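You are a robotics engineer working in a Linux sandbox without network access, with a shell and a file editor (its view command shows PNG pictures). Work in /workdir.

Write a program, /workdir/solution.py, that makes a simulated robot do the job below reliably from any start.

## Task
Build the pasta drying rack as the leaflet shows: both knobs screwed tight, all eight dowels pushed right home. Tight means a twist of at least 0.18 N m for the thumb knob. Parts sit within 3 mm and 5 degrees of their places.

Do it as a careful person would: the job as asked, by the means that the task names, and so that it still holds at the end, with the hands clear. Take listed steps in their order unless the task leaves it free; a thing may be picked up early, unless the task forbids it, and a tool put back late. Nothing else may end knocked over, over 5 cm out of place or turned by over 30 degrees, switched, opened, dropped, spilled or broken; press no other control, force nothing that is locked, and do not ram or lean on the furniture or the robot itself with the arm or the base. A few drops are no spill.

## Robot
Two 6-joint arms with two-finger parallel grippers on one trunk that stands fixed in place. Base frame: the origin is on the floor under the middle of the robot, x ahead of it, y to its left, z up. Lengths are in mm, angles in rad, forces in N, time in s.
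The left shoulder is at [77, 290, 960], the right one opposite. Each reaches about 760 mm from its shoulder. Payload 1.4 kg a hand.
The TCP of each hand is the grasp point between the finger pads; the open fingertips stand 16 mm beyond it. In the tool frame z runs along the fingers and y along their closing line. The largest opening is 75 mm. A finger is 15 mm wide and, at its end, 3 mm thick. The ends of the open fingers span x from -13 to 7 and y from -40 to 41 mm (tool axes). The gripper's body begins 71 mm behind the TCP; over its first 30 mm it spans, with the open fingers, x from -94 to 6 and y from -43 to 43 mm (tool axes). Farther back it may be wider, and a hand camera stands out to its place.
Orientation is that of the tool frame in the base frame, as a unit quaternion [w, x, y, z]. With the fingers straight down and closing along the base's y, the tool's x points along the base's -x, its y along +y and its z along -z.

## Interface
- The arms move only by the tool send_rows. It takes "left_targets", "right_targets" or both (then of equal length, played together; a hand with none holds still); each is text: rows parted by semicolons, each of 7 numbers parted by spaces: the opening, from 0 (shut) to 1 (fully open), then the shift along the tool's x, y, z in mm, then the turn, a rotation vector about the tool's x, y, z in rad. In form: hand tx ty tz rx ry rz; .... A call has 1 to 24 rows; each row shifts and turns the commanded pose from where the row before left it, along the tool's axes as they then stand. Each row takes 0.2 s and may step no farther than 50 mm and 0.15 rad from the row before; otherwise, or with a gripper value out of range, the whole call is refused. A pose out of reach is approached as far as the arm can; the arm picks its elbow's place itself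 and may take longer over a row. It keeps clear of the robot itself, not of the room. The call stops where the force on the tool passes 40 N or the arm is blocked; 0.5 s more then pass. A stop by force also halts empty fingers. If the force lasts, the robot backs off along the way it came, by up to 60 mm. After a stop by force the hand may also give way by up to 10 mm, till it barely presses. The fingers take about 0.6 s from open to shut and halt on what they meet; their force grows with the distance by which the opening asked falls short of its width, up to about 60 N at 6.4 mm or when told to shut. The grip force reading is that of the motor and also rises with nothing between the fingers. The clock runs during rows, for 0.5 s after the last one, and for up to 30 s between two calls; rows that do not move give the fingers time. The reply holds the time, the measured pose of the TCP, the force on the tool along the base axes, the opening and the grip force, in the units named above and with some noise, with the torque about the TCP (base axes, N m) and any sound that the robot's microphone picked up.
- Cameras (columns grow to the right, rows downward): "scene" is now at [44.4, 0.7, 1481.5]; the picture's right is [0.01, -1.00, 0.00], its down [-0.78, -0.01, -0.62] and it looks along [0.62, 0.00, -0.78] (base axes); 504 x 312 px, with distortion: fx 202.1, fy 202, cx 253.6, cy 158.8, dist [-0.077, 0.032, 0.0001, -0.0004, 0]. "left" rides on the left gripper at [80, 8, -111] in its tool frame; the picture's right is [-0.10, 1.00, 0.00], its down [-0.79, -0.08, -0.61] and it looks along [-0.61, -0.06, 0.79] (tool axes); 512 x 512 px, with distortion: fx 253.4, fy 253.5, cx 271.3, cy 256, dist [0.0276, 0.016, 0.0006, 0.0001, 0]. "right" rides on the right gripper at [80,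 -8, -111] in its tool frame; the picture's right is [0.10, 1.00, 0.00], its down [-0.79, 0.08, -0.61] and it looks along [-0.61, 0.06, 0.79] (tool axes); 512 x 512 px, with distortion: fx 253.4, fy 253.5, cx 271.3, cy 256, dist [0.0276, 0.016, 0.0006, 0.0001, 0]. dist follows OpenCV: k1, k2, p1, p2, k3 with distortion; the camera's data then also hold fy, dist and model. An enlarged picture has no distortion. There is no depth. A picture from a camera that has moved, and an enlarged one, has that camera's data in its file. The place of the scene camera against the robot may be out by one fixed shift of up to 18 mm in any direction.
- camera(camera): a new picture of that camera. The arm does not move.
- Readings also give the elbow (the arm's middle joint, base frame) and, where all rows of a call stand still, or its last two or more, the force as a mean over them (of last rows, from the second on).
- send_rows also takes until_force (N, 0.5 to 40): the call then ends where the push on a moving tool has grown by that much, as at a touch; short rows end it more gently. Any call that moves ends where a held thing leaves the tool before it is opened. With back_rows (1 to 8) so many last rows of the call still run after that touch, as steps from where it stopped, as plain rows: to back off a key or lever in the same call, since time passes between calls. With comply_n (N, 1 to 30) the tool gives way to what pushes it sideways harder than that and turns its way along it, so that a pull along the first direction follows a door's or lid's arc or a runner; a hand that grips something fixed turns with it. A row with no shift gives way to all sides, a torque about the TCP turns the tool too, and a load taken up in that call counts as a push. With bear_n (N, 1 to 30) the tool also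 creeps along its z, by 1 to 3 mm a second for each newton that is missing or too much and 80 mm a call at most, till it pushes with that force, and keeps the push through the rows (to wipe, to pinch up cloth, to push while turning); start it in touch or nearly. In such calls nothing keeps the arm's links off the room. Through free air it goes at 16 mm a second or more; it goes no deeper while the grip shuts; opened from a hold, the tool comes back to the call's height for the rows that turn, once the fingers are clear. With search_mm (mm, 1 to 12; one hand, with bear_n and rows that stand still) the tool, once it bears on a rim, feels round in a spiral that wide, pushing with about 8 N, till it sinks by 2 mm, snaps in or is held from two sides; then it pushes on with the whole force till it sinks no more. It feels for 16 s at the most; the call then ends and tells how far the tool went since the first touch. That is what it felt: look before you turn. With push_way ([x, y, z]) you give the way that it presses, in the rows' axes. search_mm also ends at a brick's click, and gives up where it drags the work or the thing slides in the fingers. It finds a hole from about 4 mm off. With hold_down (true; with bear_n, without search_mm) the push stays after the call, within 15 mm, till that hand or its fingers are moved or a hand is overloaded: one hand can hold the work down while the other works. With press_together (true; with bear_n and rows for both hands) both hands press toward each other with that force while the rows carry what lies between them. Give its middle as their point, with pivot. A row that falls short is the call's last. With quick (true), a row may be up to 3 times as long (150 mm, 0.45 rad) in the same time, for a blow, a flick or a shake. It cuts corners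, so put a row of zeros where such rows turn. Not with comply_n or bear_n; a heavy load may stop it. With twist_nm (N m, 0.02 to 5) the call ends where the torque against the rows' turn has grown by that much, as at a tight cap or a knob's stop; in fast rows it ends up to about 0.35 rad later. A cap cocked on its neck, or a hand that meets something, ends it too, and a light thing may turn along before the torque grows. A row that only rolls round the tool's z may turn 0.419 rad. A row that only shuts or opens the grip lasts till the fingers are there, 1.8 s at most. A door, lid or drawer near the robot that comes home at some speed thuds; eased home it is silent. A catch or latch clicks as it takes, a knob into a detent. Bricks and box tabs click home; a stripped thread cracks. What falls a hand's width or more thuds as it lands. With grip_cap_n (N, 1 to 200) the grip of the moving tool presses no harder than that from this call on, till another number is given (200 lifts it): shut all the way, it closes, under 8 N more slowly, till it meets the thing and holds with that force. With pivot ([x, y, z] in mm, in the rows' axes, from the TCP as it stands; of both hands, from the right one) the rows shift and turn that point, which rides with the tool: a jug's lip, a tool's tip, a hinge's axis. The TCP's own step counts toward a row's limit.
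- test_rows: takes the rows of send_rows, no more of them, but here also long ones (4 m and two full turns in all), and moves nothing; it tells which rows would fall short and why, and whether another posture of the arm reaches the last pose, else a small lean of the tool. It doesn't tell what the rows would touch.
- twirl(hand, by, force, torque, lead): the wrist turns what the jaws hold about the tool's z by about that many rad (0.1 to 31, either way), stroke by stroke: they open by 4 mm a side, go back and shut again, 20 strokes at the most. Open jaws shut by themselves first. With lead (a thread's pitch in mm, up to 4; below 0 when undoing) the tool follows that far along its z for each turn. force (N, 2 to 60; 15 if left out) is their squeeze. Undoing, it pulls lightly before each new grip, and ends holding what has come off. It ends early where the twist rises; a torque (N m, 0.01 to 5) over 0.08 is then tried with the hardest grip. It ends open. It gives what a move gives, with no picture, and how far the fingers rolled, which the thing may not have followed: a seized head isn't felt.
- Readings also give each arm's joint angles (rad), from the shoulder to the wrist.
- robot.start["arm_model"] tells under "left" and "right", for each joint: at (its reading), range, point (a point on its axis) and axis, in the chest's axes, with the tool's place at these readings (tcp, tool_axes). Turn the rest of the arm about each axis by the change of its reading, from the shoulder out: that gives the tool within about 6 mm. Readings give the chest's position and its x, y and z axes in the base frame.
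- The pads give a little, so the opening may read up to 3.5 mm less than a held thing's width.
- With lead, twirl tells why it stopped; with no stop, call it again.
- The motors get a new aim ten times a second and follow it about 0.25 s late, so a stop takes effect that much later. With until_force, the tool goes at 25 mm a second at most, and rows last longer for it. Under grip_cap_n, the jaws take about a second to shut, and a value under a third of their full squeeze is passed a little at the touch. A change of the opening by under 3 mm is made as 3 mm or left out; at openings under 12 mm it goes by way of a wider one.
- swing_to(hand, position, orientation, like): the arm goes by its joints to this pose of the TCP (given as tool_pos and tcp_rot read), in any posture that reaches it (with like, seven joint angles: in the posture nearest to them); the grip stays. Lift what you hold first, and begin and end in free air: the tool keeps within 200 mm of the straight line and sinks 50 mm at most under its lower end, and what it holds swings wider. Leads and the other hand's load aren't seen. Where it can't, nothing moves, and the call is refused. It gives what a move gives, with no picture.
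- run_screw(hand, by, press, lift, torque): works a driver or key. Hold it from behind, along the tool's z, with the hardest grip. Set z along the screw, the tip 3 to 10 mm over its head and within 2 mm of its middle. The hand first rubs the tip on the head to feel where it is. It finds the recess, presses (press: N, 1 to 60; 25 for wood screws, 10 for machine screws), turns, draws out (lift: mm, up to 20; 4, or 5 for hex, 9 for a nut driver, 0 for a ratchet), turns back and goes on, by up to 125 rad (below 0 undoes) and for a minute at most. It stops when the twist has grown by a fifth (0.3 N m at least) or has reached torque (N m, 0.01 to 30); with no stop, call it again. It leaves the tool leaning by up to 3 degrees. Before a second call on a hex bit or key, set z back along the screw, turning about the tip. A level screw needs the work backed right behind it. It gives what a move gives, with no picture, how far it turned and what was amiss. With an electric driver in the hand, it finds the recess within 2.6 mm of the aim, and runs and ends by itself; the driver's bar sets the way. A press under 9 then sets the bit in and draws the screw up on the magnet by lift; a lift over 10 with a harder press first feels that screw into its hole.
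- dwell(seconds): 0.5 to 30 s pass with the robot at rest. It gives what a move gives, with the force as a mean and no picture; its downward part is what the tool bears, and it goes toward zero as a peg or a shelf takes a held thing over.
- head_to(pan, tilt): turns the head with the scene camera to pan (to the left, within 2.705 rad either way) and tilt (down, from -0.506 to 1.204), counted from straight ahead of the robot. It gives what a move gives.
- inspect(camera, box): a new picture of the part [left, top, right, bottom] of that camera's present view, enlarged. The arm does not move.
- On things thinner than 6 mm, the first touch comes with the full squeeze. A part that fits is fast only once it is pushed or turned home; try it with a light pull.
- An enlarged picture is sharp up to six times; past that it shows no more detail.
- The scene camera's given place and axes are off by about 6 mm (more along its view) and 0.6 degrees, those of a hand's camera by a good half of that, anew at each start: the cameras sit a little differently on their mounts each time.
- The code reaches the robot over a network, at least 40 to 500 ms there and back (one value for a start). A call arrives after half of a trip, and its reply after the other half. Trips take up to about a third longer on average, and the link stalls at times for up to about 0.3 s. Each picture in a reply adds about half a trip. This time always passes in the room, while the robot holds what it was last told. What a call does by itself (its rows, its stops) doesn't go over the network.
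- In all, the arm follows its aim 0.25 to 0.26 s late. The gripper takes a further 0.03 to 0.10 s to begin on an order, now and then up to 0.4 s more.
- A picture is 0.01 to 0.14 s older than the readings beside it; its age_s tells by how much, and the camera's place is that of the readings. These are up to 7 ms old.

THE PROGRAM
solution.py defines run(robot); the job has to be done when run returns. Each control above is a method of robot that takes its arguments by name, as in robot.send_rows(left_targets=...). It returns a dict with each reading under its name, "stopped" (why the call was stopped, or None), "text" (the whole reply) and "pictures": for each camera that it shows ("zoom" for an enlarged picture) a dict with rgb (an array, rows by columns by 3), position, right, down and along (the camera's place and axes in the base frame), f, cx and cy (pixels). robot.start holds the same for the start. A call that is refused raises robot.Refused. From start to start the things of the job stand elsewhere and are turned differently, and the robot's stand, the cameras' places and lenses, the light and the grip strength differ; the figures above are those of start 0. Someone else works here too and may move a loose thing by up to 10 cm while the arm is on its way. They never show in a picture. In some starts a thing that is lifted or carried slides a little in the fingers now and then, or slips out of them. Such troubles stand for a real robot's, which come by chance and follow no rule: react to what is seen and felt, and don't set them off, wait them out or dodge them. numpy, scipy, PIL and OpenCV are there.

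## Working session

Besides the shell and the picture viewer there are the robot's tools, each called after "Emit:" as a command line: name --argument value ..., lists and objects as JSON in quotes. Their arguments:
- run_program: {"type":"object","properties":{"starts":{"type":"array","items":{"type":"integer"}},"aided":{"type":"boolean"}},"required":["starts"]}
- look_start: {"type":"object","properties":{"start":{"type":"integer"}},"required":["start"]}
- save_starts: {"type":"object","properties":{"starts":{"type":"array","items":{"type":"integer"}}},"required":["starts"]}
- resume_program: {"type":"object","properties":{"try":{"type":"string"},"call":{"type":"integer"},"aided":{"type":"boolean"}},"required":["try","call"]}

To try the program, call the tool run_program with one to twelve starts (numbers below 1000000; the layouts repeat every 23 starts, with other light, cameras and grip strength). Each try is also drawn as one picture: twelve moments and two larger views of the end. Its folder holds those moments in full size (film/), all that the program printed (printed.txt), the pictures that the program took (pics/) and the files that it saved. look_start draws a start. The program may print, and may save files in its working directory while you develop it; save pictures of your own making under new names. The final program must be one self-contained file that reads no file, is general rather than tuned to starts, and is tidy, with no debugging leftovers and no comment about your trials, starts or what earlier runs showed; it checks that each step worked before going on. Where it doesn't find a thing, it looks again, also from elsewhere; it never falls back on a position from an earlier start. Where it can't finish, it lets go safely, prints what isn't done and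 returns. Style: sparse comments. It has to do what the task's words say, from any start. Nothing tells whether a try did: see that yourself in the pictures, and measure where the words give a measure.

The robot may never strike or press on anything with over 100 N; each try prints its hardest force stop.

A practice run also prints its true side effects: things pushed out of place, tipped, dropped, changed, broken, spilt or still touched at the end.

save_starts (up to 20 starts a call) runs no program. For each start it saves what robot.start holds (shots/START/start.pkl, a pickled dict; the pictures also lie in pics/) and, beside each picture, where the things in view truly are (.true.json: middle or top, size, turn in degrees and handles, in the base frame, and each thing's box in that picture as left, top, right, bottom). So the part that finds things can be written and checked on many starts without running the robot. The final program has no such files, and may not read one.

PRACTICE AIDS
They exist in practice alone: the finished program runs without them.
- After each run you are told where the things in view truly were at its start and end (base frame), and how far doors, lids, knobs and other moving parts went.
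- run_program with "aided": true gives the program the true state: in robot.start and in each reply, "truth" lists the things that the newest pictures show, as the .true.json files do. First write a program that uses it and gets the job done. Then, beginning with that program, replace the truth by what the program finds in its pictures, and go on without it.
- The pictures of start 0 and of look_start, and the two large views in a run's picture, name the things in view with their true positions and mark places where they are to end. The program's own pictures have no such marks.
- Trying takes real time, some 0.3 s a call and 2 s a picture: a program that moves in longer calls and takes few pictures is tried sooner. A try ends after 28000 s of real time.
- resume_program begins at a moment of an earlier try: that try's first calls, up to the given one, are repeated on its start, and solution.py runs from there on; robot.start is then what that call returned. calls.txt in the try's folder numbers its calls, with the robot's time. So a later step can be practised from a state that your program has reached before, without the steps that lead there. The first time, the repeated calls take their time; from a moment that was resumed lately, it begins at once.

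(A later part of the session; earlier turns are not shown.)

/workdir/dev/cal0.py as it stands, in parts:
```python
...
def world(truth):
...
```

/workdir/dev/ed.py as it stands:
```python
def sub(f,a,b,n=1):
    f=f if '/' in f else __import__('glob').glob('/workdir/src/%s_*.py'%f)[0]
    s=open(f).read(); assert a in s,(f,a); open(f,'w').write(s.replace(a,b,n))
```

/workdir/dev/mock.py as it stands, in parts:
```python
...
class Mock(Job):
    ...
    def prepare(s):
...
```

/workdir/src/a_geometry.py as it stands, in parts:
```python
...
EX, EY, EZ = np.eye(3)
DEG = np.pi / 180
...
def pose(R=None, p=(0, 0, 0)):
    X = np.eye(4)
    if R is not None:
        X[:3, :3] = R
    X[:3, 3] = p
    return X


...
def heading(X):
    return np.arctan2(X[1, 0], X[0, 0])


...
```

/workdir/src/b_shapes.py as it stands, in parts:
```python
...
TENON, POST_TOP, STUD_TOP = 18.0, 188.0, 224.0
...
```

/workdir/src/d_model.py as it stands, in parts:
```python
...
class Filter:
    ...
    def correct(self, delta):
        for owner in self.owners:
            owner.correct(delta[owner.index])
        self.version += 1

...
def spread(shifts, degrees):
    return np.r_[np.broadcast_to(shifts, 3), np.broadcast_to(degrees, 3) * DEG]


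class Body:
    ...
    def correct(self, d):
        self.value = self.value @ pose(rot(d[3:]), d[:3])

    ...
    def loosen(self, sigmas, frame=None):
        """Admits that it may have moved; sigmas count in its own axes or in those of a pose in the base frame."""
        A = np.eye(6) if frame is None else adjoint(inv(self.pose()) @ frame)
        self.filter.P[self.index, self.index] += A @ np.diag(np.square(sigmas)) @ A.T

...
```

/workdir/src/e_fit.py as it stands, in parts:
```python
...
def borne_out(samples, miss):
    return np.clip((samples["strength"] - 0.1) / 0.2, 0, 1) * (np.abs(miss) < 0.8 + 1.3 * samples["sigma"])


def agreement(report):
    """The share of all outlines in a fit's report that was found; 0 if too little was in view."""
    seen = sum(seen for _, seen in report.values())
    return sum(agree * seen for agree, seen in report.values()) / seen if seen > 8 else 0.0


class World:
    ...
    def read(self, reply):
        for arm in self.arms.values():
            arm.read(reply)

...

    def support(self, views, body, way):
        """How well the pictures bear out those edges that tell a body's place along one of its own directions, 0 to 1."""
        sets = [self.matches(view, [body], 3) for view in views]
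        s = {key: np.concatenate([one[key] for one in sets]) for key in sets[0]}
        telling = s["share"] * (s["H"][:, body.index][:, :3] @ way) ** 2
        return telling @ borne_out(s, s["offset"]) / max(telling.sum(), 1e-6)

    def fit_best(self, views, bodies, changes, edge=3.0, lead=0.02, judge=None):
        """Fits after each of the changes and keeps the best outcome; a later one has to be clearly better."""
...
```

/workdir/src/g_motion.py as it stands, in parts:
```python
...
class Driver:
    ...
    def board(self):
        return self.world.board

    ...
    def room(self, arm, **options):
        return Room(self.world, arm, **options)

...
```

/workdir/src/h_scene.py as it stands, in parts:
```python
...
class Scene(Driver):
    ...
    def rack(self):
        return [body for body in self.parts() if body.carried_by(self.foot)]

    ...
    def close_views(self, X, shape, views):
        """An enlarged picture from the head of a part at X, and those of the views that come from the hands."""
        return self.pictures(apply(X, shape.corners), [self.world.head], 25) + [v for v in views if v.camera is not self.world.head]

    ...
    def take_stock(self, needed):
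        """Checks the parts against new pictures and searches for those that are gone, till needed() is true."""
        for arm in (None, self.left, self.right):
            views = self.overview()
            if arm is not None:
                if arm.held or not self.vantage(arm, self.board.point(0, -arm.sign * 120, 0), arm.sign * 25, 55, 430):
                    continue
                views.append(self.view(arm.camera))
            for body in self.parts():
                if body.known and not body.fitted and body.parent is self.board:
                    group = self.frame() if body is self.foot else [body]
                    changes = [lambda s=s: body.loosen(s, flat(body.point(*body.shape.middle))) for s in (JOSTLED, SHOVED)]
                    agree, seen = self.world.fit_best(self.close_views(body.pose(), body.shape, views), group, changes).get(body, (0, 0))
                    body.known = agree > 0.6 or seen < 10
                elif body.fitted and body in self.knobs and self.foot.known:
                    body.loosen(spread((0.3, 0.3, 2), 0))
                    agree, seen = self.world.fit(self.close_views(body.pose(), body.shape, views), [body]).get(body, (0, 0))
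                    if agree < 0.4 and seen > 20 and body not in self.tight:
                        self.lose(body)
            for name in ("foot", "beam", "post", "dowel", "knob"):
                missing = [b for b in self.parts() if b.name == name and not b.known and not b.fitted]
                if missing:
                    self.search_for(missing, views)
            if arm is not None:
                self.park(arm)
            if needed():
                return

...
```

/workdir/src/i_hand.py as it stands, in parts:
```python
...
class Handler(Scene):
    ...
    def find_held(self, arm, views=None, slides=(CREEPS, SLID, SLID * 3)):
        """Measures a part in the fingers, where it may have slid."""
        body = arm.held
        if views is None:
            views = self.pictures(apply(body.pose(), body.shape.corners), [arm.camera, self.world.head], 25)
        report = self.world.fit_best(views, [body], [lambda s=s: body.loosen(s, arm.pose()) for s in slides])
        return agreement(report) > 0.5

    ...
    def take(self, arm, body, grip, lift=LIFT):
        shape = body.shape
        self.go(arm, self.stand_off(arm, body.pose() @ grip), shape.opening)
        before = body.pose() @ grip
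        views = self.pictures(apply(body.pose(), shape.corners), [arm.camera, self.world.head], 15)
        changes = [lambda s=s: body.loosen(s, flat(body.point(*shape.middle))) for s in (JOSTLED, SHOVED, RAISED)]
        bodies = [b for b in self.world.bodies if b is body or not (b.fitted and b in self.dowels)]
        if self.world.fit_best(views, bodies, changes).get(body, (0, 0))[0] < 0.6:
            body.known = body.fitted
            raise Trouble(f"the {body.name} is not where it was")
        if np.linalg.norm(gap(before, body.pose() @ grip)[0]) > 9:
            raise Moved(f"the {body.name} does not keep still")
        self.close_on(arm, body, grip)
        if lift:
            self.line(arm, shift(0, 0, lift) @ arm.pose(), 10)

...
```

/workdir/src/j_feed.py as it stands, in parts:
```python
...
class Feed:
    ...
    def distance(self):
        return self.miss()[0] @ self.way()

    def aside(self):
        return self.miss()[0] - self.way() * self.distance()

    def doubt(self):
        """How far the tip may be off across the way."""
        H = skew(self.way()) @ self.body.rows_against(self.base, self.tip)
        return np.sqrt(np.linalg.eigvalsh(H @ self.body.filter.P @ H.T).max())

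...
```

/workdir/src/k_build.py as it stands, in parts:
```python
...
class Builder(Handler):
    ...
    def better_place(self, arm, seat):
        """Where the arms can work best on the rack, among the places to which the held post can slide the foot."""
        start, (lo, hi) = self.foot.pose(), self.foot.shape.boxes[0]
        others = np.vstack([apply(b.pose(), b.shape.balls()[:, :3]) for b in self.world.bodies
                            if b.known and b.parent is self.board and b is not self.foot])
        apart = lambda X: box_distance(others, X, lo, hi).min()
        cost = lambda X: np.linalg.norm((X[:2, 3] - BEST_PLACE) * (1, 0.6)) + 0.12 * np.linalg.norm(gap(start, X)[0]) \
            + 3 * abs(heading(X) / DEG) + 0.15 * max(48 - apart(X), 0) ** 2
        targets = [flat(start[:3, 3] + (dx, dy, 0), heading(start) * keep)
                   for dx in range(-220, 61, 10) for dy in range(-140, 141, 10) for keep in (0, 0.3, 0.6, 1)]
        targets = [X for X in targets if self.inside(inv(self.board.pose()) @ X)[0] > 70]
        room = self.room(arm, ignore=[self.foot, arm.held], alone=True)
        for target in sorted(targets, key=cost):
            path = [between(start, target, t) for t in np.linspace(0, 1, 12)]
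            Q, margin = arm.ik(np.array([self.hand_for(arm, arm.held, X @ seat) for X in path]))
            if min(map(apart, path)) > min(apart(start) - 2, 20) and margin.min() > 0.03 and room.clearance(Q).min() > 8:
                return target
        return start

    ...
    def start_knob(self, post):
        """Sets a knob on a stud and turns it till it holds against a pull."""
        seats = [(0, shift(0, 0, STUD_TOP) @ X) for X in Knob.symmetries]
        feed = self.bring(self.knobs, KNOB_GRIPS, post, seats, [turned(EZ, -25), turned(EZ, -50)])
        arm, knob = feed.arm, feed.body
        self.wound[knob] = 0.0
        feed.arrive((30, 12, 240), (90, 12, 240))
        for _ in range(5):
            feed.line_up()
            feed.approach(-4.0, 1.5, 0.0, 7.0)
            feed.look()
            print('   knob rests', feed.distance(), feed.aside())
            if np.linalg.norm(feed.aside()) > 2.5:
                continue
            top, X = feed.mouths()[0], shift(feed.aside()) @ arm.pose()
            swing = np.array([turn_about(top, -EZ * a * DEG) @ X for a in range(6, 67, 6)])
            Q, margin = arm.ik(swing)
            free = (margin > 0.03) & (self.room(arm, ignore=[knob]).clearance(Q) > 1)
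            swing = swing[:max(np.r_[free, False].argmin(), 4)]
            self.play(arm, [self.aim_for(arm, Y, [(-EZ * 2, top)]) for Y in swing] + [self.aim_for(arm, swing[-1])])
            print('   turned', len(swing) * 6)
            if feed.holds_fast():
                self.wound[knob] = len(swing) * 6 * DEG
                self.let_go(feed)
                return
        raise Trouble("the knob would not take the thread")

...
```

View /workdir/pics/m.png

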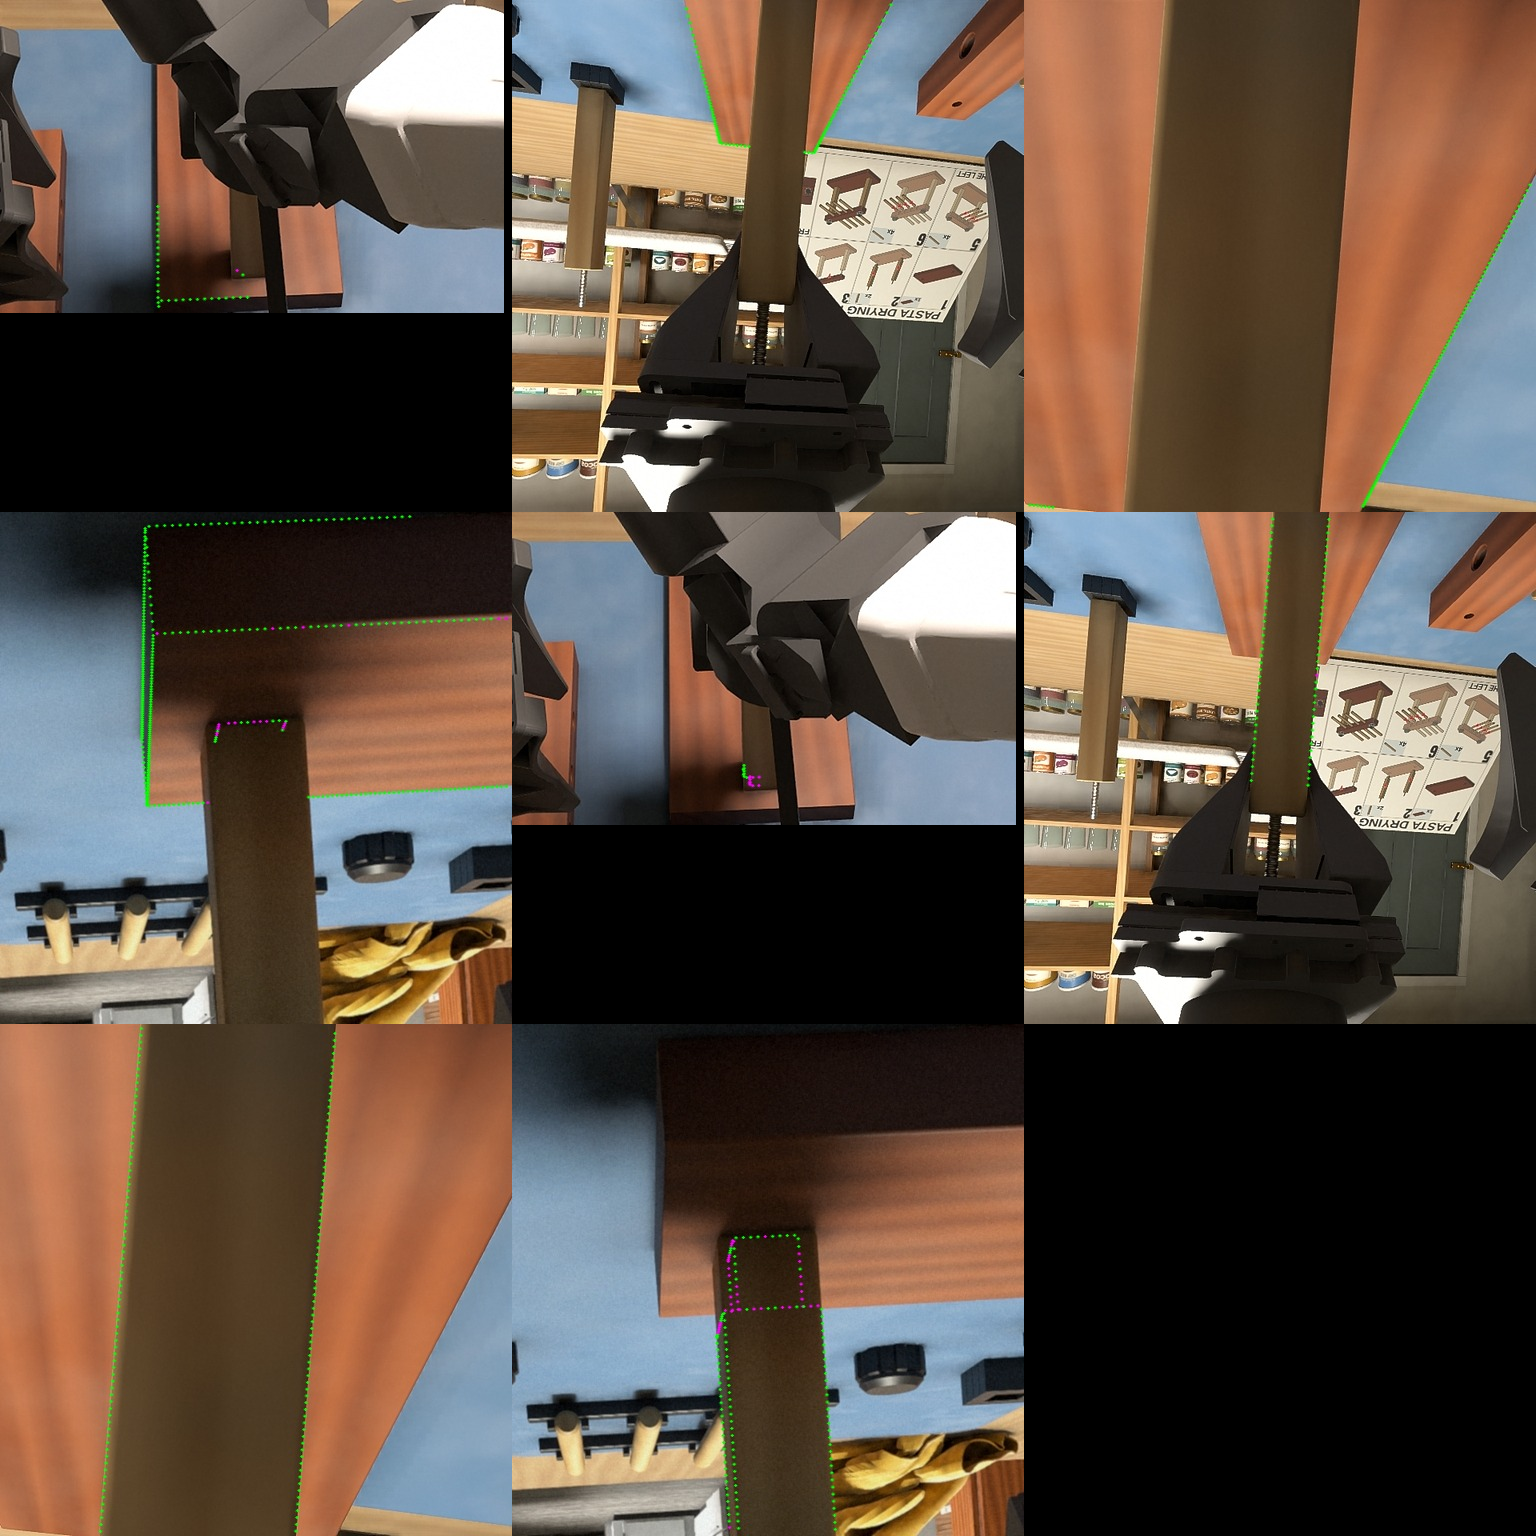

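```bash
cd /workdir; cat src/b_shapes.py; sed -n 1,135p src/d_model.py
```

```text
from a_geometry import *

# Sizes of the kit in mm.
BOARD = np.array([320.0, 840.0, 12.0])
FOOT = np.array([250.0, 120.0, 20.0])
BEAM = np.array([240.0, 44.0, 30.0])
POST_SPAN = 100.0
SOCKET, BEVEL = 16.4, 0.7
TENON, POST_TOP, STUD_TOP = 18.0, 188.0, 224.0
HOLES = (63.0, 21.0, -21.0, -63.0)
DOWEL_R, DOWEL_HALF, DOWEL_REST, HOLE_DEPTH, CHAMFER = 6.0, 75.0, 14.0, 20.0, 1.5
DROOP = 2 * DEG
KNOB_H, THREAD_TURNS = 17.0, 5.5


class Edges:
    """Collects outline samples: place, direction, way into the surface, the model's own doubt, and the edge's number."""

    def __init__(self, eye, step, shade):
        self.eye, self.step, self.shade, self.rows = eye, step, shade, []

    def add(self, P, along, inward, doubt):
        row = np.zeros((len(P), 11))
        row[:, :3], row[:, 3:6], row[:, 6:9], row[:, 9:] = P, along, inward, (doubt, len(self.rows))
        self.rows.append(row)

    def points(self, a, b):
        n = int(np.clip(np.linalg.norm(b - a) / self.step, 2, 400))
        return a + (b - a) * ((np.arange(n) + 0.5) / n)[:, None]

    def line(self, a, b, inward, doubt=0.1):
        a, b = np.asarray(a, float), np.asarray(b, float)
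        self.add(self.points(a, b), unit(b - a), inward, doubt)

    def box(self, lo, hi, round_r=0.0, keep=lambda axis, middle: True, doubt=0.1):
        ends, E = np.array([lo, hi], float), np.eye(3)
        for axis in range(3):
            i, j = (axis + 1) % 3, (axis + 2) % 3
            for si in (0, 1):
                for sj in (0, 1):
                    a, b = ends.copy()
                    a[i] = b[i] = ends[si, i]
                    a[j] = b[j] = ends[sj, j]
                    ni, nj = E[i] * (2 * si - 1), E[j] * (2 * sj - 1)
                    sight = self.eye - a
                    sees_i, sees_j = sight @ ni > 0, sight @ nj > 0
                    if not (sees_i or sees_j) or not keep(axis, (a + b) / 2):
                        continue
                    if sees_i and sees_j:
                        out, extra = unit(ni + nj), round_r * 0.4
                    else:
                        out, extra = unit(np.cross(E[axis], sight)), 0.0
                        out = out * np.sign(out @ (ni + nj))
                    inset = (out - ni - nj) * round_r
                    self.line(a + inset, b + inset, -out if sees_i != sees_j else nj - ni, doubt + extra)

    def ring(self, centre, normal, radius, hole=False, doubt=0.1, far_side=False):
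        """The rim of a round face, or of a hole in a face; from behind, a face shows only its near half."""
        centre, normal = np.asarray(centre, float), np.asarray(normal, float)
        facing = (self.eye - centre) @ normal > 0
        if hole and not facing:
            return
        u = unit(np.cross(normal, [0.3, 0.5, 0.8]))
        n = int(np.clip(2 * np.pi * radius / self.step, 12, 120))
        t = np.arange(n)[:, None] * 2 * np.pi / n
        out = u * np.cos(t) + np.cross(normal, u) * np.sin(t)
        if far_side or not facing:
            toward = unit(np.cross(normal, np.cross(self.eye - centre, normal)))
            out = out[out @ toward * (-1 if facing else 1) > 0.25]
        inward = out if hole else -out if facing else -normal
        self.add(centre + out * radius, np.cross(normal, out), inward, doubt)

    def rod(self, a, b, radius, doubt=0.1):
        a, b = np.asarray(a, float), np.asarray(b, float)
        axis = unit(b - a)
        sight = self.eye - a
        sight = sight - axis * (sight @ axis)
        c = min(radius / max(np.linalg.norm(sight), 1e-6), 1.0)
        for side in (-1, 1):
            out = unit(sight) * c + side * np.cross(axis, unit(sight)) * np.sqrt(1 - c * c)
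            fades = 0.8 * (out @ self.shade > 0.3)
            self.line(a + out * (radius - fades), b + out * (radius - fades), -out, max(doubt, fades))


class Shape:
    """Boxes serve for clearance, solids for hiding, outline() for fitting to pictures.

    A part goes to its seat along way; its tips meet their counterparts when it is depth short of home.
    There it keeps some play (mm and degrees) about its pivot.
    Its handles are (cost, pose) of places where fingers can close along y; rest is how it lies well on a level top.
    """
    colour, boxes, solids, exposed, weight, middle = None, (), (), False, 0.0, (0, 0, 0)
    width, opening, way, depth, push, tips = 0.0, 0.0, -EZ, 0.0, 3.5, [(0, 0, 0)]
    pivot, play = (0, 0, 0), ((0.1, 0.1, 0.3), (0.3, 0.3, 0))
    symmetries, handles, rest = [np.eye(4)], (), np.eye(4)

    def __init__(self):
        self.boxes = [(np.array(lo, float), np.array(hi, float)) for lo, hi in self.boxes]
        self.solids = self.solids or [box_planes(lo, hi) for lo, hi in self.boxes]
        self.corners = np.vstack([corners(lo, hi) for lo, hi in self.boxes])

    def outline(self, e):
        pass

    def centre_line(self, near):
        """Points of it that end midway between the pads when it is gripped near there."""
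        return [near * EX + EX * along for along in (-5, 5)]

    def across(self, way):
        """Its width for fingers that close along this way."""
        return self.width

    def settled(self, out):
        """How it sits against its seat when it is let go so far from home."""
        return shift(-self.way * out)

    def balls(self):
        found = []
        for lo, hi in self.boxes:
            cell = np.clip(np.min(hi - lo), 8, 16)
            count = np.ceil((hi - lo) / cell - 0.01).astype(int)
            size = (hi - lo) / count
            grid = np.stack(np.meshgrid(*map(np.arange, count), indexing="ij"), -1).reshape(-1, 3)
            found.append(np.c_[lo + (grid + 0.5) * size, np.full(len(grid), size.max() * 0.55)])
        return np.vstack(found)


def prism(axis, start, end, radius):
    t = np.arange(12) * np.pi / 6
    planes = np.zeros((14, 4))
    planes[:12, (axis + 1) % 3], planes[:12, (axis + 2) % 3], planes[:12, 3] = np.cos(t), np.sin(t), -radius * 0.96
    planes[12:, axis], planes[12:, 3] = (1, -1), (-end, start)
    return planes


class Board(Shape):
    """Origin in the middle of its top; x points away from the robot."""
    colour = "blue"
    boxes = [(-BOARD * [0.5, 0.5, 1], BOARD * [0.5, 0.5, 0])]

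    def outline(self, e):
        for s in (-1, 1):
            x, y = s * BOARD[0] / 2, s * BOARD[1] / 2
            e.line([x, 40 - BOARD[1] / 2, 0], [x, BOARD[1] / 2 - 40, 0], -s * EX, 0.8)
            e.line([40 - BOARD[0] / 2, y, 0], [BOARD[0] / 2 - 40, y, 0], -s * EY, 0.8)


class Foot(Shape):
    """Origin in its middle; x runs along it."""
    colour = "red"
    boxes = [(-FOOT / 2, FOOT / 2)]

    def outline(self, e):
        e.box(-FOOT / 2, FOOT / 2)
        if e.eye[2] > FOOT[2] / 2:
            for x in (-POST_SPAN, POST_SPAN):
                for out in (EX, -EX, EY, -EY):
                    middle = np.array([x, 0, FOOT[2] / 2]) + out * (SOCKET / 2 + BEVEL)
                    sight = e.eye - middle
                    if sight @ (EZ - out) > 0:
                        middle = middle + (sight / sight[2] - out - EZ) * BEVEL
                    half = np.cross(EZ, out) * SOCKET * 0.42
                    e.line(middle - half, middle + half, out, 0.2)


class Beam(Shape):
    """Origin in its middle; x runs along it, z along the studs' holes."""
    colour, weight, width, opening = "red", 1.8, BEAM[1], 62.0
    depth, tips = STUD_TOP - POST_TOP, [(x, 0, -BEAM[2] / 2) for x in (-POST_SPAN, POST_SPAN)]
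    pivot, play = (0, 0, TENON - POST_TOP - BEAM[2] / 2), ((0.3, 0.3, 0.15), (0.25, 0.05, 0.3))
    boxes, rest = [(-BEAM / 2, BEAM / 2)], shift(0, 0, BEAM[2] / 2)
    symmetries = [turned(EZ, a) @ turned(EX, b) for a in (0, 180) for b in (0, 180)]
    handles = [(abs(abs(x) - 45) / 600, shift(x, 0, 0) @ turned(EX, a)) for x in (-70, -45, 0, 45, 70) for a in (0, 90)]

    def across(self, way):
        return BEAM[np.abs(way).argmax()]

    def outline(self, e):
        e.box(-BEAM / 2, BEAM / 2)
        for s in (-1, 1):
            for x in HOLES:
                e.ring([x, s * BEAM[1] / 2, 0], s * EY, 7.0, hole=True, doubt=0.45)
            for x in (-POST_SPAN, POST_SPAN):
                e.ring([x, 0, s * BEAM[2] / 2], s * EZ, 3.3, hole=True)


class Post(Shape):
    """Origin at the tenon's end; z runs up to the stud."""
    colour, weight, middle, width, opening, depth = "wood", 0.7, (0, 0, 105), 24.0, 50.0, TENON
    pivot, play = (0, 0, TENON), ((0.2, 0.2, 0.1), (0.15, 0.15, 0.8))
    boxes = [((-8, -8, 0), (8, 8, TENON)), ((-12, -12, TENON), (12, 12, POST_TOP)),
             ((-3, -3, POST_TOP), (3, 3, STUD_TOP))]
    solids = [box_planes((-7.6, -7.6, 0.3), (7.6, 7.6, TENON)),
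              box_planes((-11.4, -11.4, TENON + 0.6), (11.4, 11.4, POST_TOP - 0.6)), prism(2, POST_TOP, STUD_TOP - 1, 2.6)]
    symmetries, rest = [turned(EZ, a) for a in range(0, 360, 90)], shift(-103, 0, 12) @ turned(EY, 90)
    handles = [(cost, shift(0, 0, z)) for cost, z in ((0.04, 45), (0, 75), (0.08, 110), (0.1, 142), (0.12, 170))]

    def centre_line(self, near):
        return [near * EZ + EZ * along for along in (-5, 5)]

    def outline(self, e):
        e.box(*self.boxes[0], 0.8, lambda axis, middle: middle[2] < TENON - 1)
        e.box(*self.boxes[1], 1.5)
        e.rod(EZ * (POST_TOP + 2), EZ * (STUD_TOP - 1.5), 2.8, 0.25)


class Dowel(Shape):
    """Origin in its middle; x runs along it."""
    colour, weight, width, opening = "wood", 0.1, 2 * DOWEL_R, 30.0
    way, depth, push, tips = EX, HOLE_DEPTH, 0.5, [(DOWEL_HALF, 0, 0)]
    pivot, play = (DOWEL_HALF - HOLE_DEPTH / 2, 0, 0), ((0.3, 0.2, 0.15), (0, 0.25, 1.6))
    boxes = [((-DOWEL_HALF, -DOWEL_R, -DOWEL_R), (DOWEL_HALF, DOWEL_R, DOWEL_R))]
    solids = [prism(0, CHAMFER - DOWEL_HALF, DOWEL_HALF - CHAMFER, DOWEL_R - 0.7)]
    symmetries, rest = [turned(EZ, a) @ turned(EX, b) for a in (0, 180) for b in range(-180, 180, 10)], shift(0, 0, DOWEL_R)
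    handles = [(0.03 * (x == 0), shift(x, 0, 0)) for x in (-45, 0, 45)]

    def settled(self, out):
        return turn_about(np.array(self.pivot), -EY * DROOP / max(1 - out / 17, 0.3)) @ super().settled(out)

    def outline(self, e):
        e.rod(EX * (2 - DOWEL_HALF), EX * (DOWEL_HALF - 2), DOWEL_R)
        for s in (-1, 1):
            facing = unit(e.eye - s * EX * DOWEL_HALF)[0] * s
            back = CHAMFER * (abs(facing) > 0.7)
            e.ring(s * EX * (DOWEL_HALF - back), s * EX, DOWEL_R - CHAMFER + back, doubt=0.15, far_side=facing > 0)


class Knob(Shape):
    """Origin in the middle of its underside."""
    colour, weight, middle, width, opening = "plain", 0.1, (0, 0, 8), 31.0, 50.0
    boxes = [((-15, -15, 0), (15, 15, KNOB_H))]
    solids = [prism(2, 0.3, 13, 14.3), prism(2, 13, KNOB_H - 0.3, 11.4)]
    symmetries, handles = [turned(EZ, a) for a in range(-180, 180, 10)], [(0, shift(0, 0, 7))]

    def centre_line(self, near):
        return [EZ * 2, EZ * 12]

    def outline(self, e):
        e.ring(EZ * KNOB_H, EZ, 11.6, doubt=0.3)
        e.ring(EZ * 13.5, EZ, 14.6, doubt=0.4)
        e.ring(EZ * 0, -EZ, 15.2, doubt=0.6)
        e.ring(EZ * 0, -EZ, 3.4, hole=True, doubt=0.3)
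        e.rod(EZ * 1, EZ * 12, 15.4, 0.6)


class Fingers(Shape):
    """The open fingers as their own camera sees them, in the tool frame."""
    colour, exposed = "dark", True
    boxes = [((-30, -40, -40), (6, 40, 16))]

    def outline(self, e):
        for s in (-1, 1):
            for a, b, inward in (((8.55, 39.3, 8.7), (8.55, 41.9, -6), -s * EY), ((8.55, 43.5, -15), (8.55, 53.85, -40), -s * EY),
                                 ((-10.4, 37.13, 7), (-32.9, 37.13, -26), EX)):
                e.line(np.multiply(a, (1, s, 1)), np.multiply(b, (1, s, 1)), inward, 0.05)


class Holder(Shape):
    boxes = [((-16.5, -16.5, 0), (16.5, 16.5, 16))]


class Rest(Shape):
    boxes = [((-57, -22, 0), (-47, 22, 12)), ((47, -22, 0), (57, 22, 12))]
from c_picture import *

JOINTS = [0, 1, 3, 4, 5, 6]
FULL_OPEN = 75.0
TRUNK = np.array([((-200, -420, 795), (172, 420, 872)), ((-200, -70, 0), (70, 70, 1500))], float)


class Filter:
    """One Kalman filter for the errors of arms, cameras and parts together."""

    def __init__(self):
        self.P, self.owners, self.version = np.zeros((0, 0)), [], 0

    def add(self, owner, sigmas):
        n, m = len(self.P), len(sigmas)
        self.P = np.pad(self.P, (0, m))
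        self.P[n:, n:] = np.diag(np.square(sigmas))
        self.owners.append(owner)
        return slice(n, n + m)

    def correct(self, delta):
        for owner in self.owners:
            owner.correct(delta[owner.index])
        self.version += 1

    def snapshot(self):
        return self.P.copy(), [(owner.value.copy(), owner.parent) for owner in self.owners]

    def restore(self, snapshot):
        self.P = snapshot[0].copy()
        for owner, (value, parent) in zip(self.owners, snapshot[1]):
            owner.value, owner.parent = value.copy(), parent
        self.version += 1

    def root(self):
        scale = np.sqrt(np.diag(self.P) + 1e-14)
        w, V = np.linalg.eigh(self.P / np.outer(scale, scale))
        return scale[:, None] * V * np.sqrt(np.maximum(w, 0))

    def measure(self, H, residual, sigma):
        H = np.atleast_2d(H)
        gain = self.P @ H.T @ np.linalg.inv(H @ self.P @ H.T + np.eye(len(H)) * sigma ** 2)
        self.correct(gain @ np.atleast_1d(residual))
        self.P -= gain @ H @ self.P
        self.P = (self.P + self.P.T) / 2


def spread(shifts, degrees):
    return np.r_[np.broadcast_to(shifts, 3), np.broadcast_to(degrees, 3) * DEG]


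class Body:
    """A rigid thing whose pose is held relative to what carries it."""

    def __init__(self, filt, parent, local, sigmas, shape=None, name=""):
        self.filter, self.parent, self.value, self.shape, self.name = filt, parent, local.copy(), shape, name
        self.index = filt.add(self, sigmas)
        self.cast, self.known, self.fitted = np.zeros(2), True, False

    def correct(self, d):
        self.value = self.value @ pose(rot(d[3:]), d[:3])

    def pose(self):
        return self.value if self.parent is None else self.parent.pose() @ self.value

    def point(self, *p):
        return apply(self.pose(), p or (0, 0, 0))

    def jacobian(self):
        J = np.zeros((6, len(self.filter.P))) if self.parent is None else self.parent.jacobian()
        J[:, self.index] += adjoint(self.pose())
        return J

    def carried_by(self, other):
        return other in (self, self.parent) or (isinstance(self.parent, Body) and self.parent.carried_by(other))

    def is_known(self):
        return self.known and (not isinstance(self.parent, Body) or self.parent.is_known())

    def relabel(self, symmetry):
        """Turns its own axes by one of its symmetries."""
        A, P = adjoint(inv(symmetry)), self.filter.P
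        P[self.index, :] = A @ P[self.index, :]
        P[:, self.index] = P[:, self.index] @ A.T
        self.value = self.value @ symmetry

    def attach(self, parent):
        X, P = self.pose(), self.filter.P
        rows = adjoint(inv(X)) @ (self.jacobian() - parent.jacobian())
        P[self.index, :] = rows @ P
        P[:, self.index] = P @ rows.T
        self.parent, self.value = parent, inv(parent.pose()) @ X

    def place(self, parent, local, sigmas):
        """Forgets what was known of its pose."""
        P = self.filter.P
        P[self.index, :] = P[:, self.index] = 0
        P[self.index, self.index] = np.diag(np.square(sigmas))
        self.parent, self.value, self.known = parent, local.copy(), True

    def loosen(self, sigmas, frame=None):
        """Admits that it may have moved; sigmas count in its own axes or in those of a pose in the base frame."""
        A = np.eye(6) if frame is None else adjoint(inv(self.pose()) @ frame)
        self.filter.P[self.index, self.index] += A @ np.diag(np.square(sigmas)) @ A.T

    def pin(self, point, way, level, sigma):
        """Tells the filter where one of its points lies along a direction of what carries it."""
        local_way = self.value[:3, :3].T @ way
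        H = np.zeros(len(self.filter.P))
        H[self.index] = np.r_[local_way, np.cross(point, local_way)]
        self.filter.measure(H, level - apply(self.value, point) @ way, sigma)

    def rows_against(self, other, point):
        """How one of its points moves relative to another body with the filter's errors, in the base axes."""
        J = self.jacobian() - other.jacobian()
        return J[:3] - skew(self.point(*point)) @ J[3:]


FINGER = [
    [(6, 0, 16), (-7, 0, 16), (6, 2.5, 16), (-7, 2.5, 16), (6, 0, -7), (-29, 0, -7), (6, 7.5, -7), (-24, 7.5, -7)],
    [(6, 0, -7), (-29, 0, -7), (6, 7.5, -7), (-24, 7.5, -7), (7, 0, -52), (-62, 0, -52), (7, 23.5, -52), (-55, 23.5, -52)],
    corners((-94, 0, -68), (8, 23.5, -48)),
]
FINGER_BALLS = np.array([
    (3.5, 1.4, 13.5, 2.4), (-4.5, 1.4, 13.5, 2.4), (3, 2, 7, 3), (-3, 2, 7, 3), (-11, 2, 7, 3), (2, 3, -1, 3.8), (-8, 3, -1, 3.8),
    (-18, 3, -1, 3.8), (1, 4.5, -10, 5), (-12, 4.5, -10, 5), (-25, 4.5, -10, 5), (-1, 7, -22, 7.5), (-16, 7, -22, 7.5),
    (-31, 7, -22, 7.5), (-3, 10, -38, 10.5), (-24, 10, -38, 10.5), (-45, 10, -38, 10.5), (-5, 12, -56, 13),
    (-30, 12, -56, 13), (-56, 12, -56, 13), (-82, 12, -58, 13)])
PALM = ((-94, -46, -101), (9, 46, -58))
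HAND_BALLS = np.array(
    [(x, y, z, 17) for x in (-80, -56, -30, -6) for y in (-31, -10, 10, 31) for z in (-73, -88)]
    + [(-44, 0, z, 37) for z in (-115, -140, -166)] + [(x, 0, -119, 12) for x in (0, 15, 30, 45, 60)] + [(86, 0, -119, 26)], float)
MASSES = (1.4, 1.0, 0.45, 0.4, 0.75)
STIFFNESS = np.array([80, 80, 80, 10, 10, 10.0])
FRICTION = 0.6 * DEG
```

```bash
cd /workdir; cat dev/mock.py; cat dev/ed.py; cat tab.py | head -30; ls shots | head -40
```

```text
"""Runs the planning on the true layouts with a robot that just follows its aims."""
import sys,json,pickle,time; sys.path.insert(0,'/workdir/src'); sys.path.insert(0,'/workdir/dev')
from dbg import *
def things(s):
    th={}
    for c in ['scene','left','right']:
        for t in json.load(open(f'/workdir/shots/{s}/pics/000_{c}.true.json'))['things']: th[(t['name'],tuple(t['centre']))]=t
    return list(th.values())
class R:
    class Refused(Exception): pass
class Mock(Job):
    def __init__(s,n):
        r=R(); r.start=pickle.load(open(f'/workdir/shots/{n}/start.pkl','rb')); super().__init__(r); s.n=n; s.rows=0; s.calls=0; s.worst=9
        for a in (s.left,s.right): a.value[:]=0; a.cached=None
        s.world.fit=s.world.fit_best=lambda v,b=None,*a:{x:(1,50) for x in s.world.bodies}
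        s.world.head=Body(s.world.filter,None,camera_pose(r.start['pictures']['scene']),np.zeros(6),name='scene')
    def prepare(s):
        T=things(s.n); g=lambda n:[t for t in T if t['name'].endswith(n)]
        D=g('dowel'); P=g('post')
        if g('board'): b=g('board')[0]; B=flat((*b['centre'][:2],752),(b['yaw']+90)*DEG)
        else:
            yaw=wrap(P[0]['yaw']*DEG,np.pi/2); p=max(P,key=lambda t:t['centre'][1]); B=flat((*p['centre'][:2],752),yaw)@shift(-100,130,0)
        s.world.board=s.world.add('board',Board(),None,B,np.zeros(6)); s.list_parts(); z=spread(.1,.1)
        def put(b,X): b.place(s.board,inv(B)@X,z)
        t=g('foot')[0]; put(s.foot,flat(t['centre'],wrap((t['yaw']+90)*DEG,np.pi)))
        t=g('beam')[0]; put(s.beam,flat(t['centre'],wrap((t['yaw']+90)*DEG,np.pi)))
        for b,y in zip(s.posts,(-130,-210)): put(b,B@shift(100,y,0)); s.world.add('stand',Holder(),s.board,shift(100,y,0),np.zeros(6))
        for b,(x,y) in zip(s.dowels,[(x,y) for x in (-115,-75,-35,5) for y in (300,-300)]):
            put(b,B@flat((x,y,14),np.pi/2)); s.world.add('stand',Rest(),s.board,flat((x,y,0),np.pi/2),np.zeros(6))
        for b,t in zip(s.knobs,g('knob')):
            c=np.array(t['centre'],float)
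            if t['tilt']==0 or not REAL: put(b,shift(c[0]+(30 if t['tilt'] and t['tilt']<90 else 0),c[1],752 if c[2]>750 else 740))
            else: put(b,shift(c)@turned(EY,-t['tilt'])@shift(0,0,-8.5))
        s.park_both()
    def offset(s,arm,q,pushes=()): return np.zeros(6)
    def resync(s,arm): pass
    def pictures(s,*a,**k): return []
    def standing_out(s,*a): return 0
    def take_stock(s,*a): pass
    def view(s,*a,**k): return None
    def line(s,arm,X,pace=25.0):
        if arm.held is not None and arm.held.name=='knob' and abs(X[2,3]-arm.pose()[2,3]-9.5)<.01: return
        return super().line(arm,X,pace)
    Feed.holds_fast=lambda s:True
    def twist(s,arm):
        k=[k for k in s.knobs if k.fitted and k not in s.tight][0]
        return 0.1+0.5*(s.wound[k]>5.4*2*np.pi)
    def close_on(s,arm,body,grip): s.want=body.shape.across(grip[:3,1]); return super().close_on(arm,body,grip)
    def play(s,arm,aims):
        s.calls+=1; s.rows+=len(aims)
        Q,m=arm.ik(np.array(aims))
        if m.min()<0: print('   !! margin',round(m.min(),3),traceback.extract_stack()[-3].name,traceback.extract_stack()[-2].name)
        arm.aim=aims[-1]; arm.width=max(arm.opening*75,s.want if arm.opening==0 else 0); arm.moved_to(Q[-1],arm.aim)
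REAL='real' in sys.argv
if __name__=='__main__':
    import io,contextlib
    for n in [int(a) for a in sys.argv[1:] if a.isdigit()] or range(23):
        j=Mock(n); t=time.time(); buf=io.StringIO()
        with contextlib.redirect_stdout(buf):
            try: j.prepare(); j.build()
            except Trouble as e: print('FAILED',e)
            except Exception: traceback.print_exc(file=buf)
        print('==',n,'foot',j.foot.point().round(),round(heading(j.foot.pose())/DEG),'calls',j.calls,'rows',j.rows,'%.0fs'%(time.time()-t))
        L=[l for l in buf.getvalue().split('\n') if l and not any(k in l for k in ('stroke','yaw ','standing out','rests'))]
        print('\n'.join(L if 'v' in sys.argv else [l for l in L if 'plan' not in l]))
def culprit(room,q):
    C,r=room.arm.balls(q,room.width,room.load); out=[]
    for X,lo,hi in room.boxes:
        d=box_distance(C[0],X,lo,hi)-r; k=d.argmin(); out.append((round(d[k],1),int(k),C[0,k].round().tolist(),r[k],X[:3,3].round().tolist(),lo.tolist(),hi.tolist()))
    return sorted(out)[:3]
def sub(f,a,b,n=1):
    f=f if '/' in f else __import__('glob').glob('/workdir/src/%s_*.py'%f)[0]
    s=open(f).read(); assert a in s,(f,a); open(f,'w').write(s.replace(a,b,n))
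import json,pickle,sys
for s in range(23):
    try: d=pickle.load(open(f'shots/{s}/start.pkl','rb'))
    except Exception: continue
    th={}
    for c in ['scene','left','right']:
        for t in json.load(open(f'shots/{s}/pics/000_{c}.true.json'))['things']:
            th[(t['name'],tuple(t['centre']))]=t
    print('==',s,d['left_tool_pos'],d['right_tool_pos'],d['head pan, tilt'],d['chest position'])
    for k in sorted(th):
        t=th[k]
        if 'dowel' in k[0]: continue
        print('   ',t['name'],t['centre'],t.get('size'),t.get('yaw'))
    print('    dowels',[(tuple(int(x) for x in t['centre'][:2]),t['yaw']) for k,t in sorted(th.items()) if 'dowel' in k[0]])
0
1
10
11
12
13
14
15
16
17
18
19
2
20
21
22
23
24
26
3
32
33
4
49
5
55
56
6
7
72
78
8
9
```

```bash
cd /workdir/dev; cat > /tmp/e.py <<'EOF'
from ed import sub
sub('b','''    Its handles are (cost, pose) of places where fingers can close along y; rest is how it lies well on a level top.
    """
    colour, boxes, solids, exposed, weight, middle = None, (), (), False, 0.0, (0, 0, 0)''',
'''    Its handles are (cost, pose) of places where fingers can close along y; rest is how it lies well on a level top.
    """
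    colour, boxes, solids, exposed, weight, middle, along = None, (), (), False, 0.0, (0, 0, 0), EX''')
sub('b','''    pivot, play = (0, 0, TENON), ((0.2, 0.2, 0.1), (0.15, 0.15, 0.8))''','''    along, pivot, play = EZ, (0, 0, TENON), ((0.2, 0.2, 0.1), (0.15, 0.15, 0.8))''')
sub('b','''    colour, weight, middle, width, opening = "plain", 0.1, (0, 0, 8), 31.0, 50.0''','''    colour, weight, middle, width, opening, along = "plain", 0.1, (0, 0, 8), 31.0, 50.0, None''')
sub('e','''    def support(self, views, body, way):''','''    def support(self, views, body, way, unseen=0.0):''')
sub('e','''        return telling @ borne_out(s, s["offset"]) / max(telling.sum(), 1e-6)''','''        return telling @ borne_out(s, s["offset"]) / telling.sum() if telling.sum() > 1 else unseen''')
s=open('/workdir/src/e_fit.py').read()
s+='''
    def fit_along(self, views, body, reach):
        """Tries other places along a long part if little else than its long edges agrees. Returns a report if it does."""
        along = body.shape.along
        if along is None or not views or self.support(views, body, along, 1.0) > 0.62:
            return {}

        def slide(distance):
            body.correct(np.r_[along * distance, 0, 0, 0])
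            body.loosen(spread(0.3 + 4 * along, 0.2) * bool(distance))

        return self.fit_best(views, [body], [lambda d=d: slide(d) for d in sorted(range(-reach, reach + 1, 9), key=abs)], 6.0)
'''
open('/workdir/src/e_fit.py','w').write(s)
sub('i','''        report = self.world.fit_best(views, [body], [lambda s=s: body.loosen(s, arm.pose()) for s in slides])
        return agreement(report) > 0.5''','''        report = self.world.fit_best(views, [body], [lambda s=s: body.loosen(s, arm.pose()) for s in slides])
        return agreement(self.world.fit_along(views, body, 36) or report) > 0.5''')
sub('i','''        if self.world.fit_best(views, bodies, changes).get(body, (0, 0))[0] < 0.6:
''','''        report = self.world.fit_best(views, bodies, changes)
        if report.get(body, (0, 0))[0] > 0.45 and not body.fitted:
            report.update(self.world.fit_along(views, body, 99))
        if report.get(body, (0, 0))[0] < 0.6:
''')
sub('h','''                    agree, seen = self.world.fit_best(self.close_views(body.pose(), body.shape, views), group, changes).get(body, (0, 0))
                    body.known = agree > 0.6 or seen < 10
''','''                    close = self.close_views(body.pose(), body.shape, views)
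                    report = self.world.fit_best(close, group, changes)
                    if report.get(body, (0, 0))[0] > 0.45:
                        report.update(self.world.fit_along(close, body, 99))
                    agree, seen = report.get(body, (0, 0))
                    body.known = agree > 0.6 or seen < 10
''')
sub('k','''room = self.room(arm, ignore=[self.foot, arm.held], alone=True)''','''room = self.room(arm, ignore=self.rack() + [arm.held], alone=True)''')
sub('k','''            if np.linalg.norm(feed.aside()) > 2.5:
                continue''','''            if np.linalg.norm(feed.aside()) > 2.5 + 2 * feed.doubt() or feed.distance() < -4:
                continue''')
EOF
python3 - < /tmp/e.py; cat > /tmp/lay.py <<'EOF'
import sys; sys.path.insert(0,'/workdir/dev')
from mock import *
for n in range(23):
    j=Mock(n); j.park_both=lambda:0; j.prepare()
    B=j.board.pose(); f=lambda b:'(%4.0f %4.0f %4.0f)'%(*b.value[:2,3],heading(b.value)/DEG)
    print(n,'board (%3.0f %4.0f %4.1f)'%(*B[:2,3],heading(B)/DEG),'foot',f(j.foot),'beam',f(j.beam),'knobs',f(j.knobs[0]),f(j.knobs[1]))
EOF
python3 /tmp/lay.py
```

```text
0 board (581   16  0.0) foot ( -86  -15    2) beam (-110  139  -12) knobs (  40 -152    0) (-149 -166    0)
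1 board (506  108  0.0) foot (  20    0    0) beam (  19  155    0) knobs (  36 -159    0) (-120  -94    0)
2 board (497   82  1.0) foot (  20   -0    0) beam ( -20  139   12) knobs (  32 -119   -1) (-151 -169   -1)
3 board (430   17 -1.0) foot (  49   -7    2) beam (  41  116    8) knobs (  25 -121    1) (-210 -132    1)
4 board (547   22 -1.0) foot ( -29   28    9) beam (  19  155   -0) knobs (  26 -160    1) ( -98 -148    1)
5 board (438    6  0.0) foot (  20    0    0) beam (-110  103    1) knobs (  47 -134    0) ( -87 -106    0)
6 board (482   88 -1.0) foot ( -17   38   17) beam ( -16  178    3) knobs (  45 -150    1) (-138 -157    1)
7 board (440   38  0.0) foot (  20    0    0) beam (  19  155    0) knobs (   5 -162    0) (-137 -149    0)
8 board (489   77  1.0) foot ( -53   14  -11) beam (  19  155    0) knobs (  -9 -175   -1) (-144 -140   -1)
9 board (553   15  0.0) foot (   1   19   16) beam (  -8  181   -1) knobs ( -10 -140    0) (-145  -98    0)
10 board (538  -26  2.0) foot (  20    0    0) beam ( -34  141    1) knobs (  11 -105   -2) (-138  -80   -2)
11 board (549  -41 -1.0) foot (  20   -1   -0) beam (  19  154   -0) knobs (   5 -121    1) (-151  -89    1)
12 board (437   21 -1.0) foot (  20    0   -0) beam (  32  124    8) knobs (  26 -166    1) ( -82 -152    1)
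13 board (431   10 -2.0) foot (  20   -0   -0) beam (  24  106   -2) knobs (  12 -118    2) (-131 -110    2)
14 board (496  -36  0.0) foot (  20    0    0) beam (  20  155    0) knobs ( -10 -140    0) (-155 -111    0)
15 board (536  -21 -3.0) foot (  19   -1    0) beam (-132  130   -8) knobs (  17 -169    3) (-133 -150    3)
16 board (541  -14  0.0) foot (  20    0    0) beam ( -91  145  -16) knobs (  -2 -102    0) (-141 -161    0)
17 board (548   81 -1.0) foot ( -30    6  -12) beam (  18  155   -0) knobs (  18 -168    1) (-136 -121    1)
18 board (492  -29  0.0) foot (  41   37    3) beam ( -79  177    3) knobs (  32 -171    0) (-146 -128    0)
19 board (534  -39 -2.0) foot ( -77   -4  -24) beam ( -45  148    1) knobs (   9 -148    2) (-160 -157    2)
20 board (544  -26  1.0) foot (   7   24  -15) beam (  22  155    0) knobs (   6 -122   -1) (-139 -132   -1)
21 board (541   29  2.0) foot ( -71   -5    2) beam ( -74  111    2) knobs (  52 -171   -2) (-115 -157   -2)
22 board (445  -41  1.0) foot (  20   -0    0) beam ( -21  150   -1) knobs (  14 -108   -1) ( -80 -140   -1)
```

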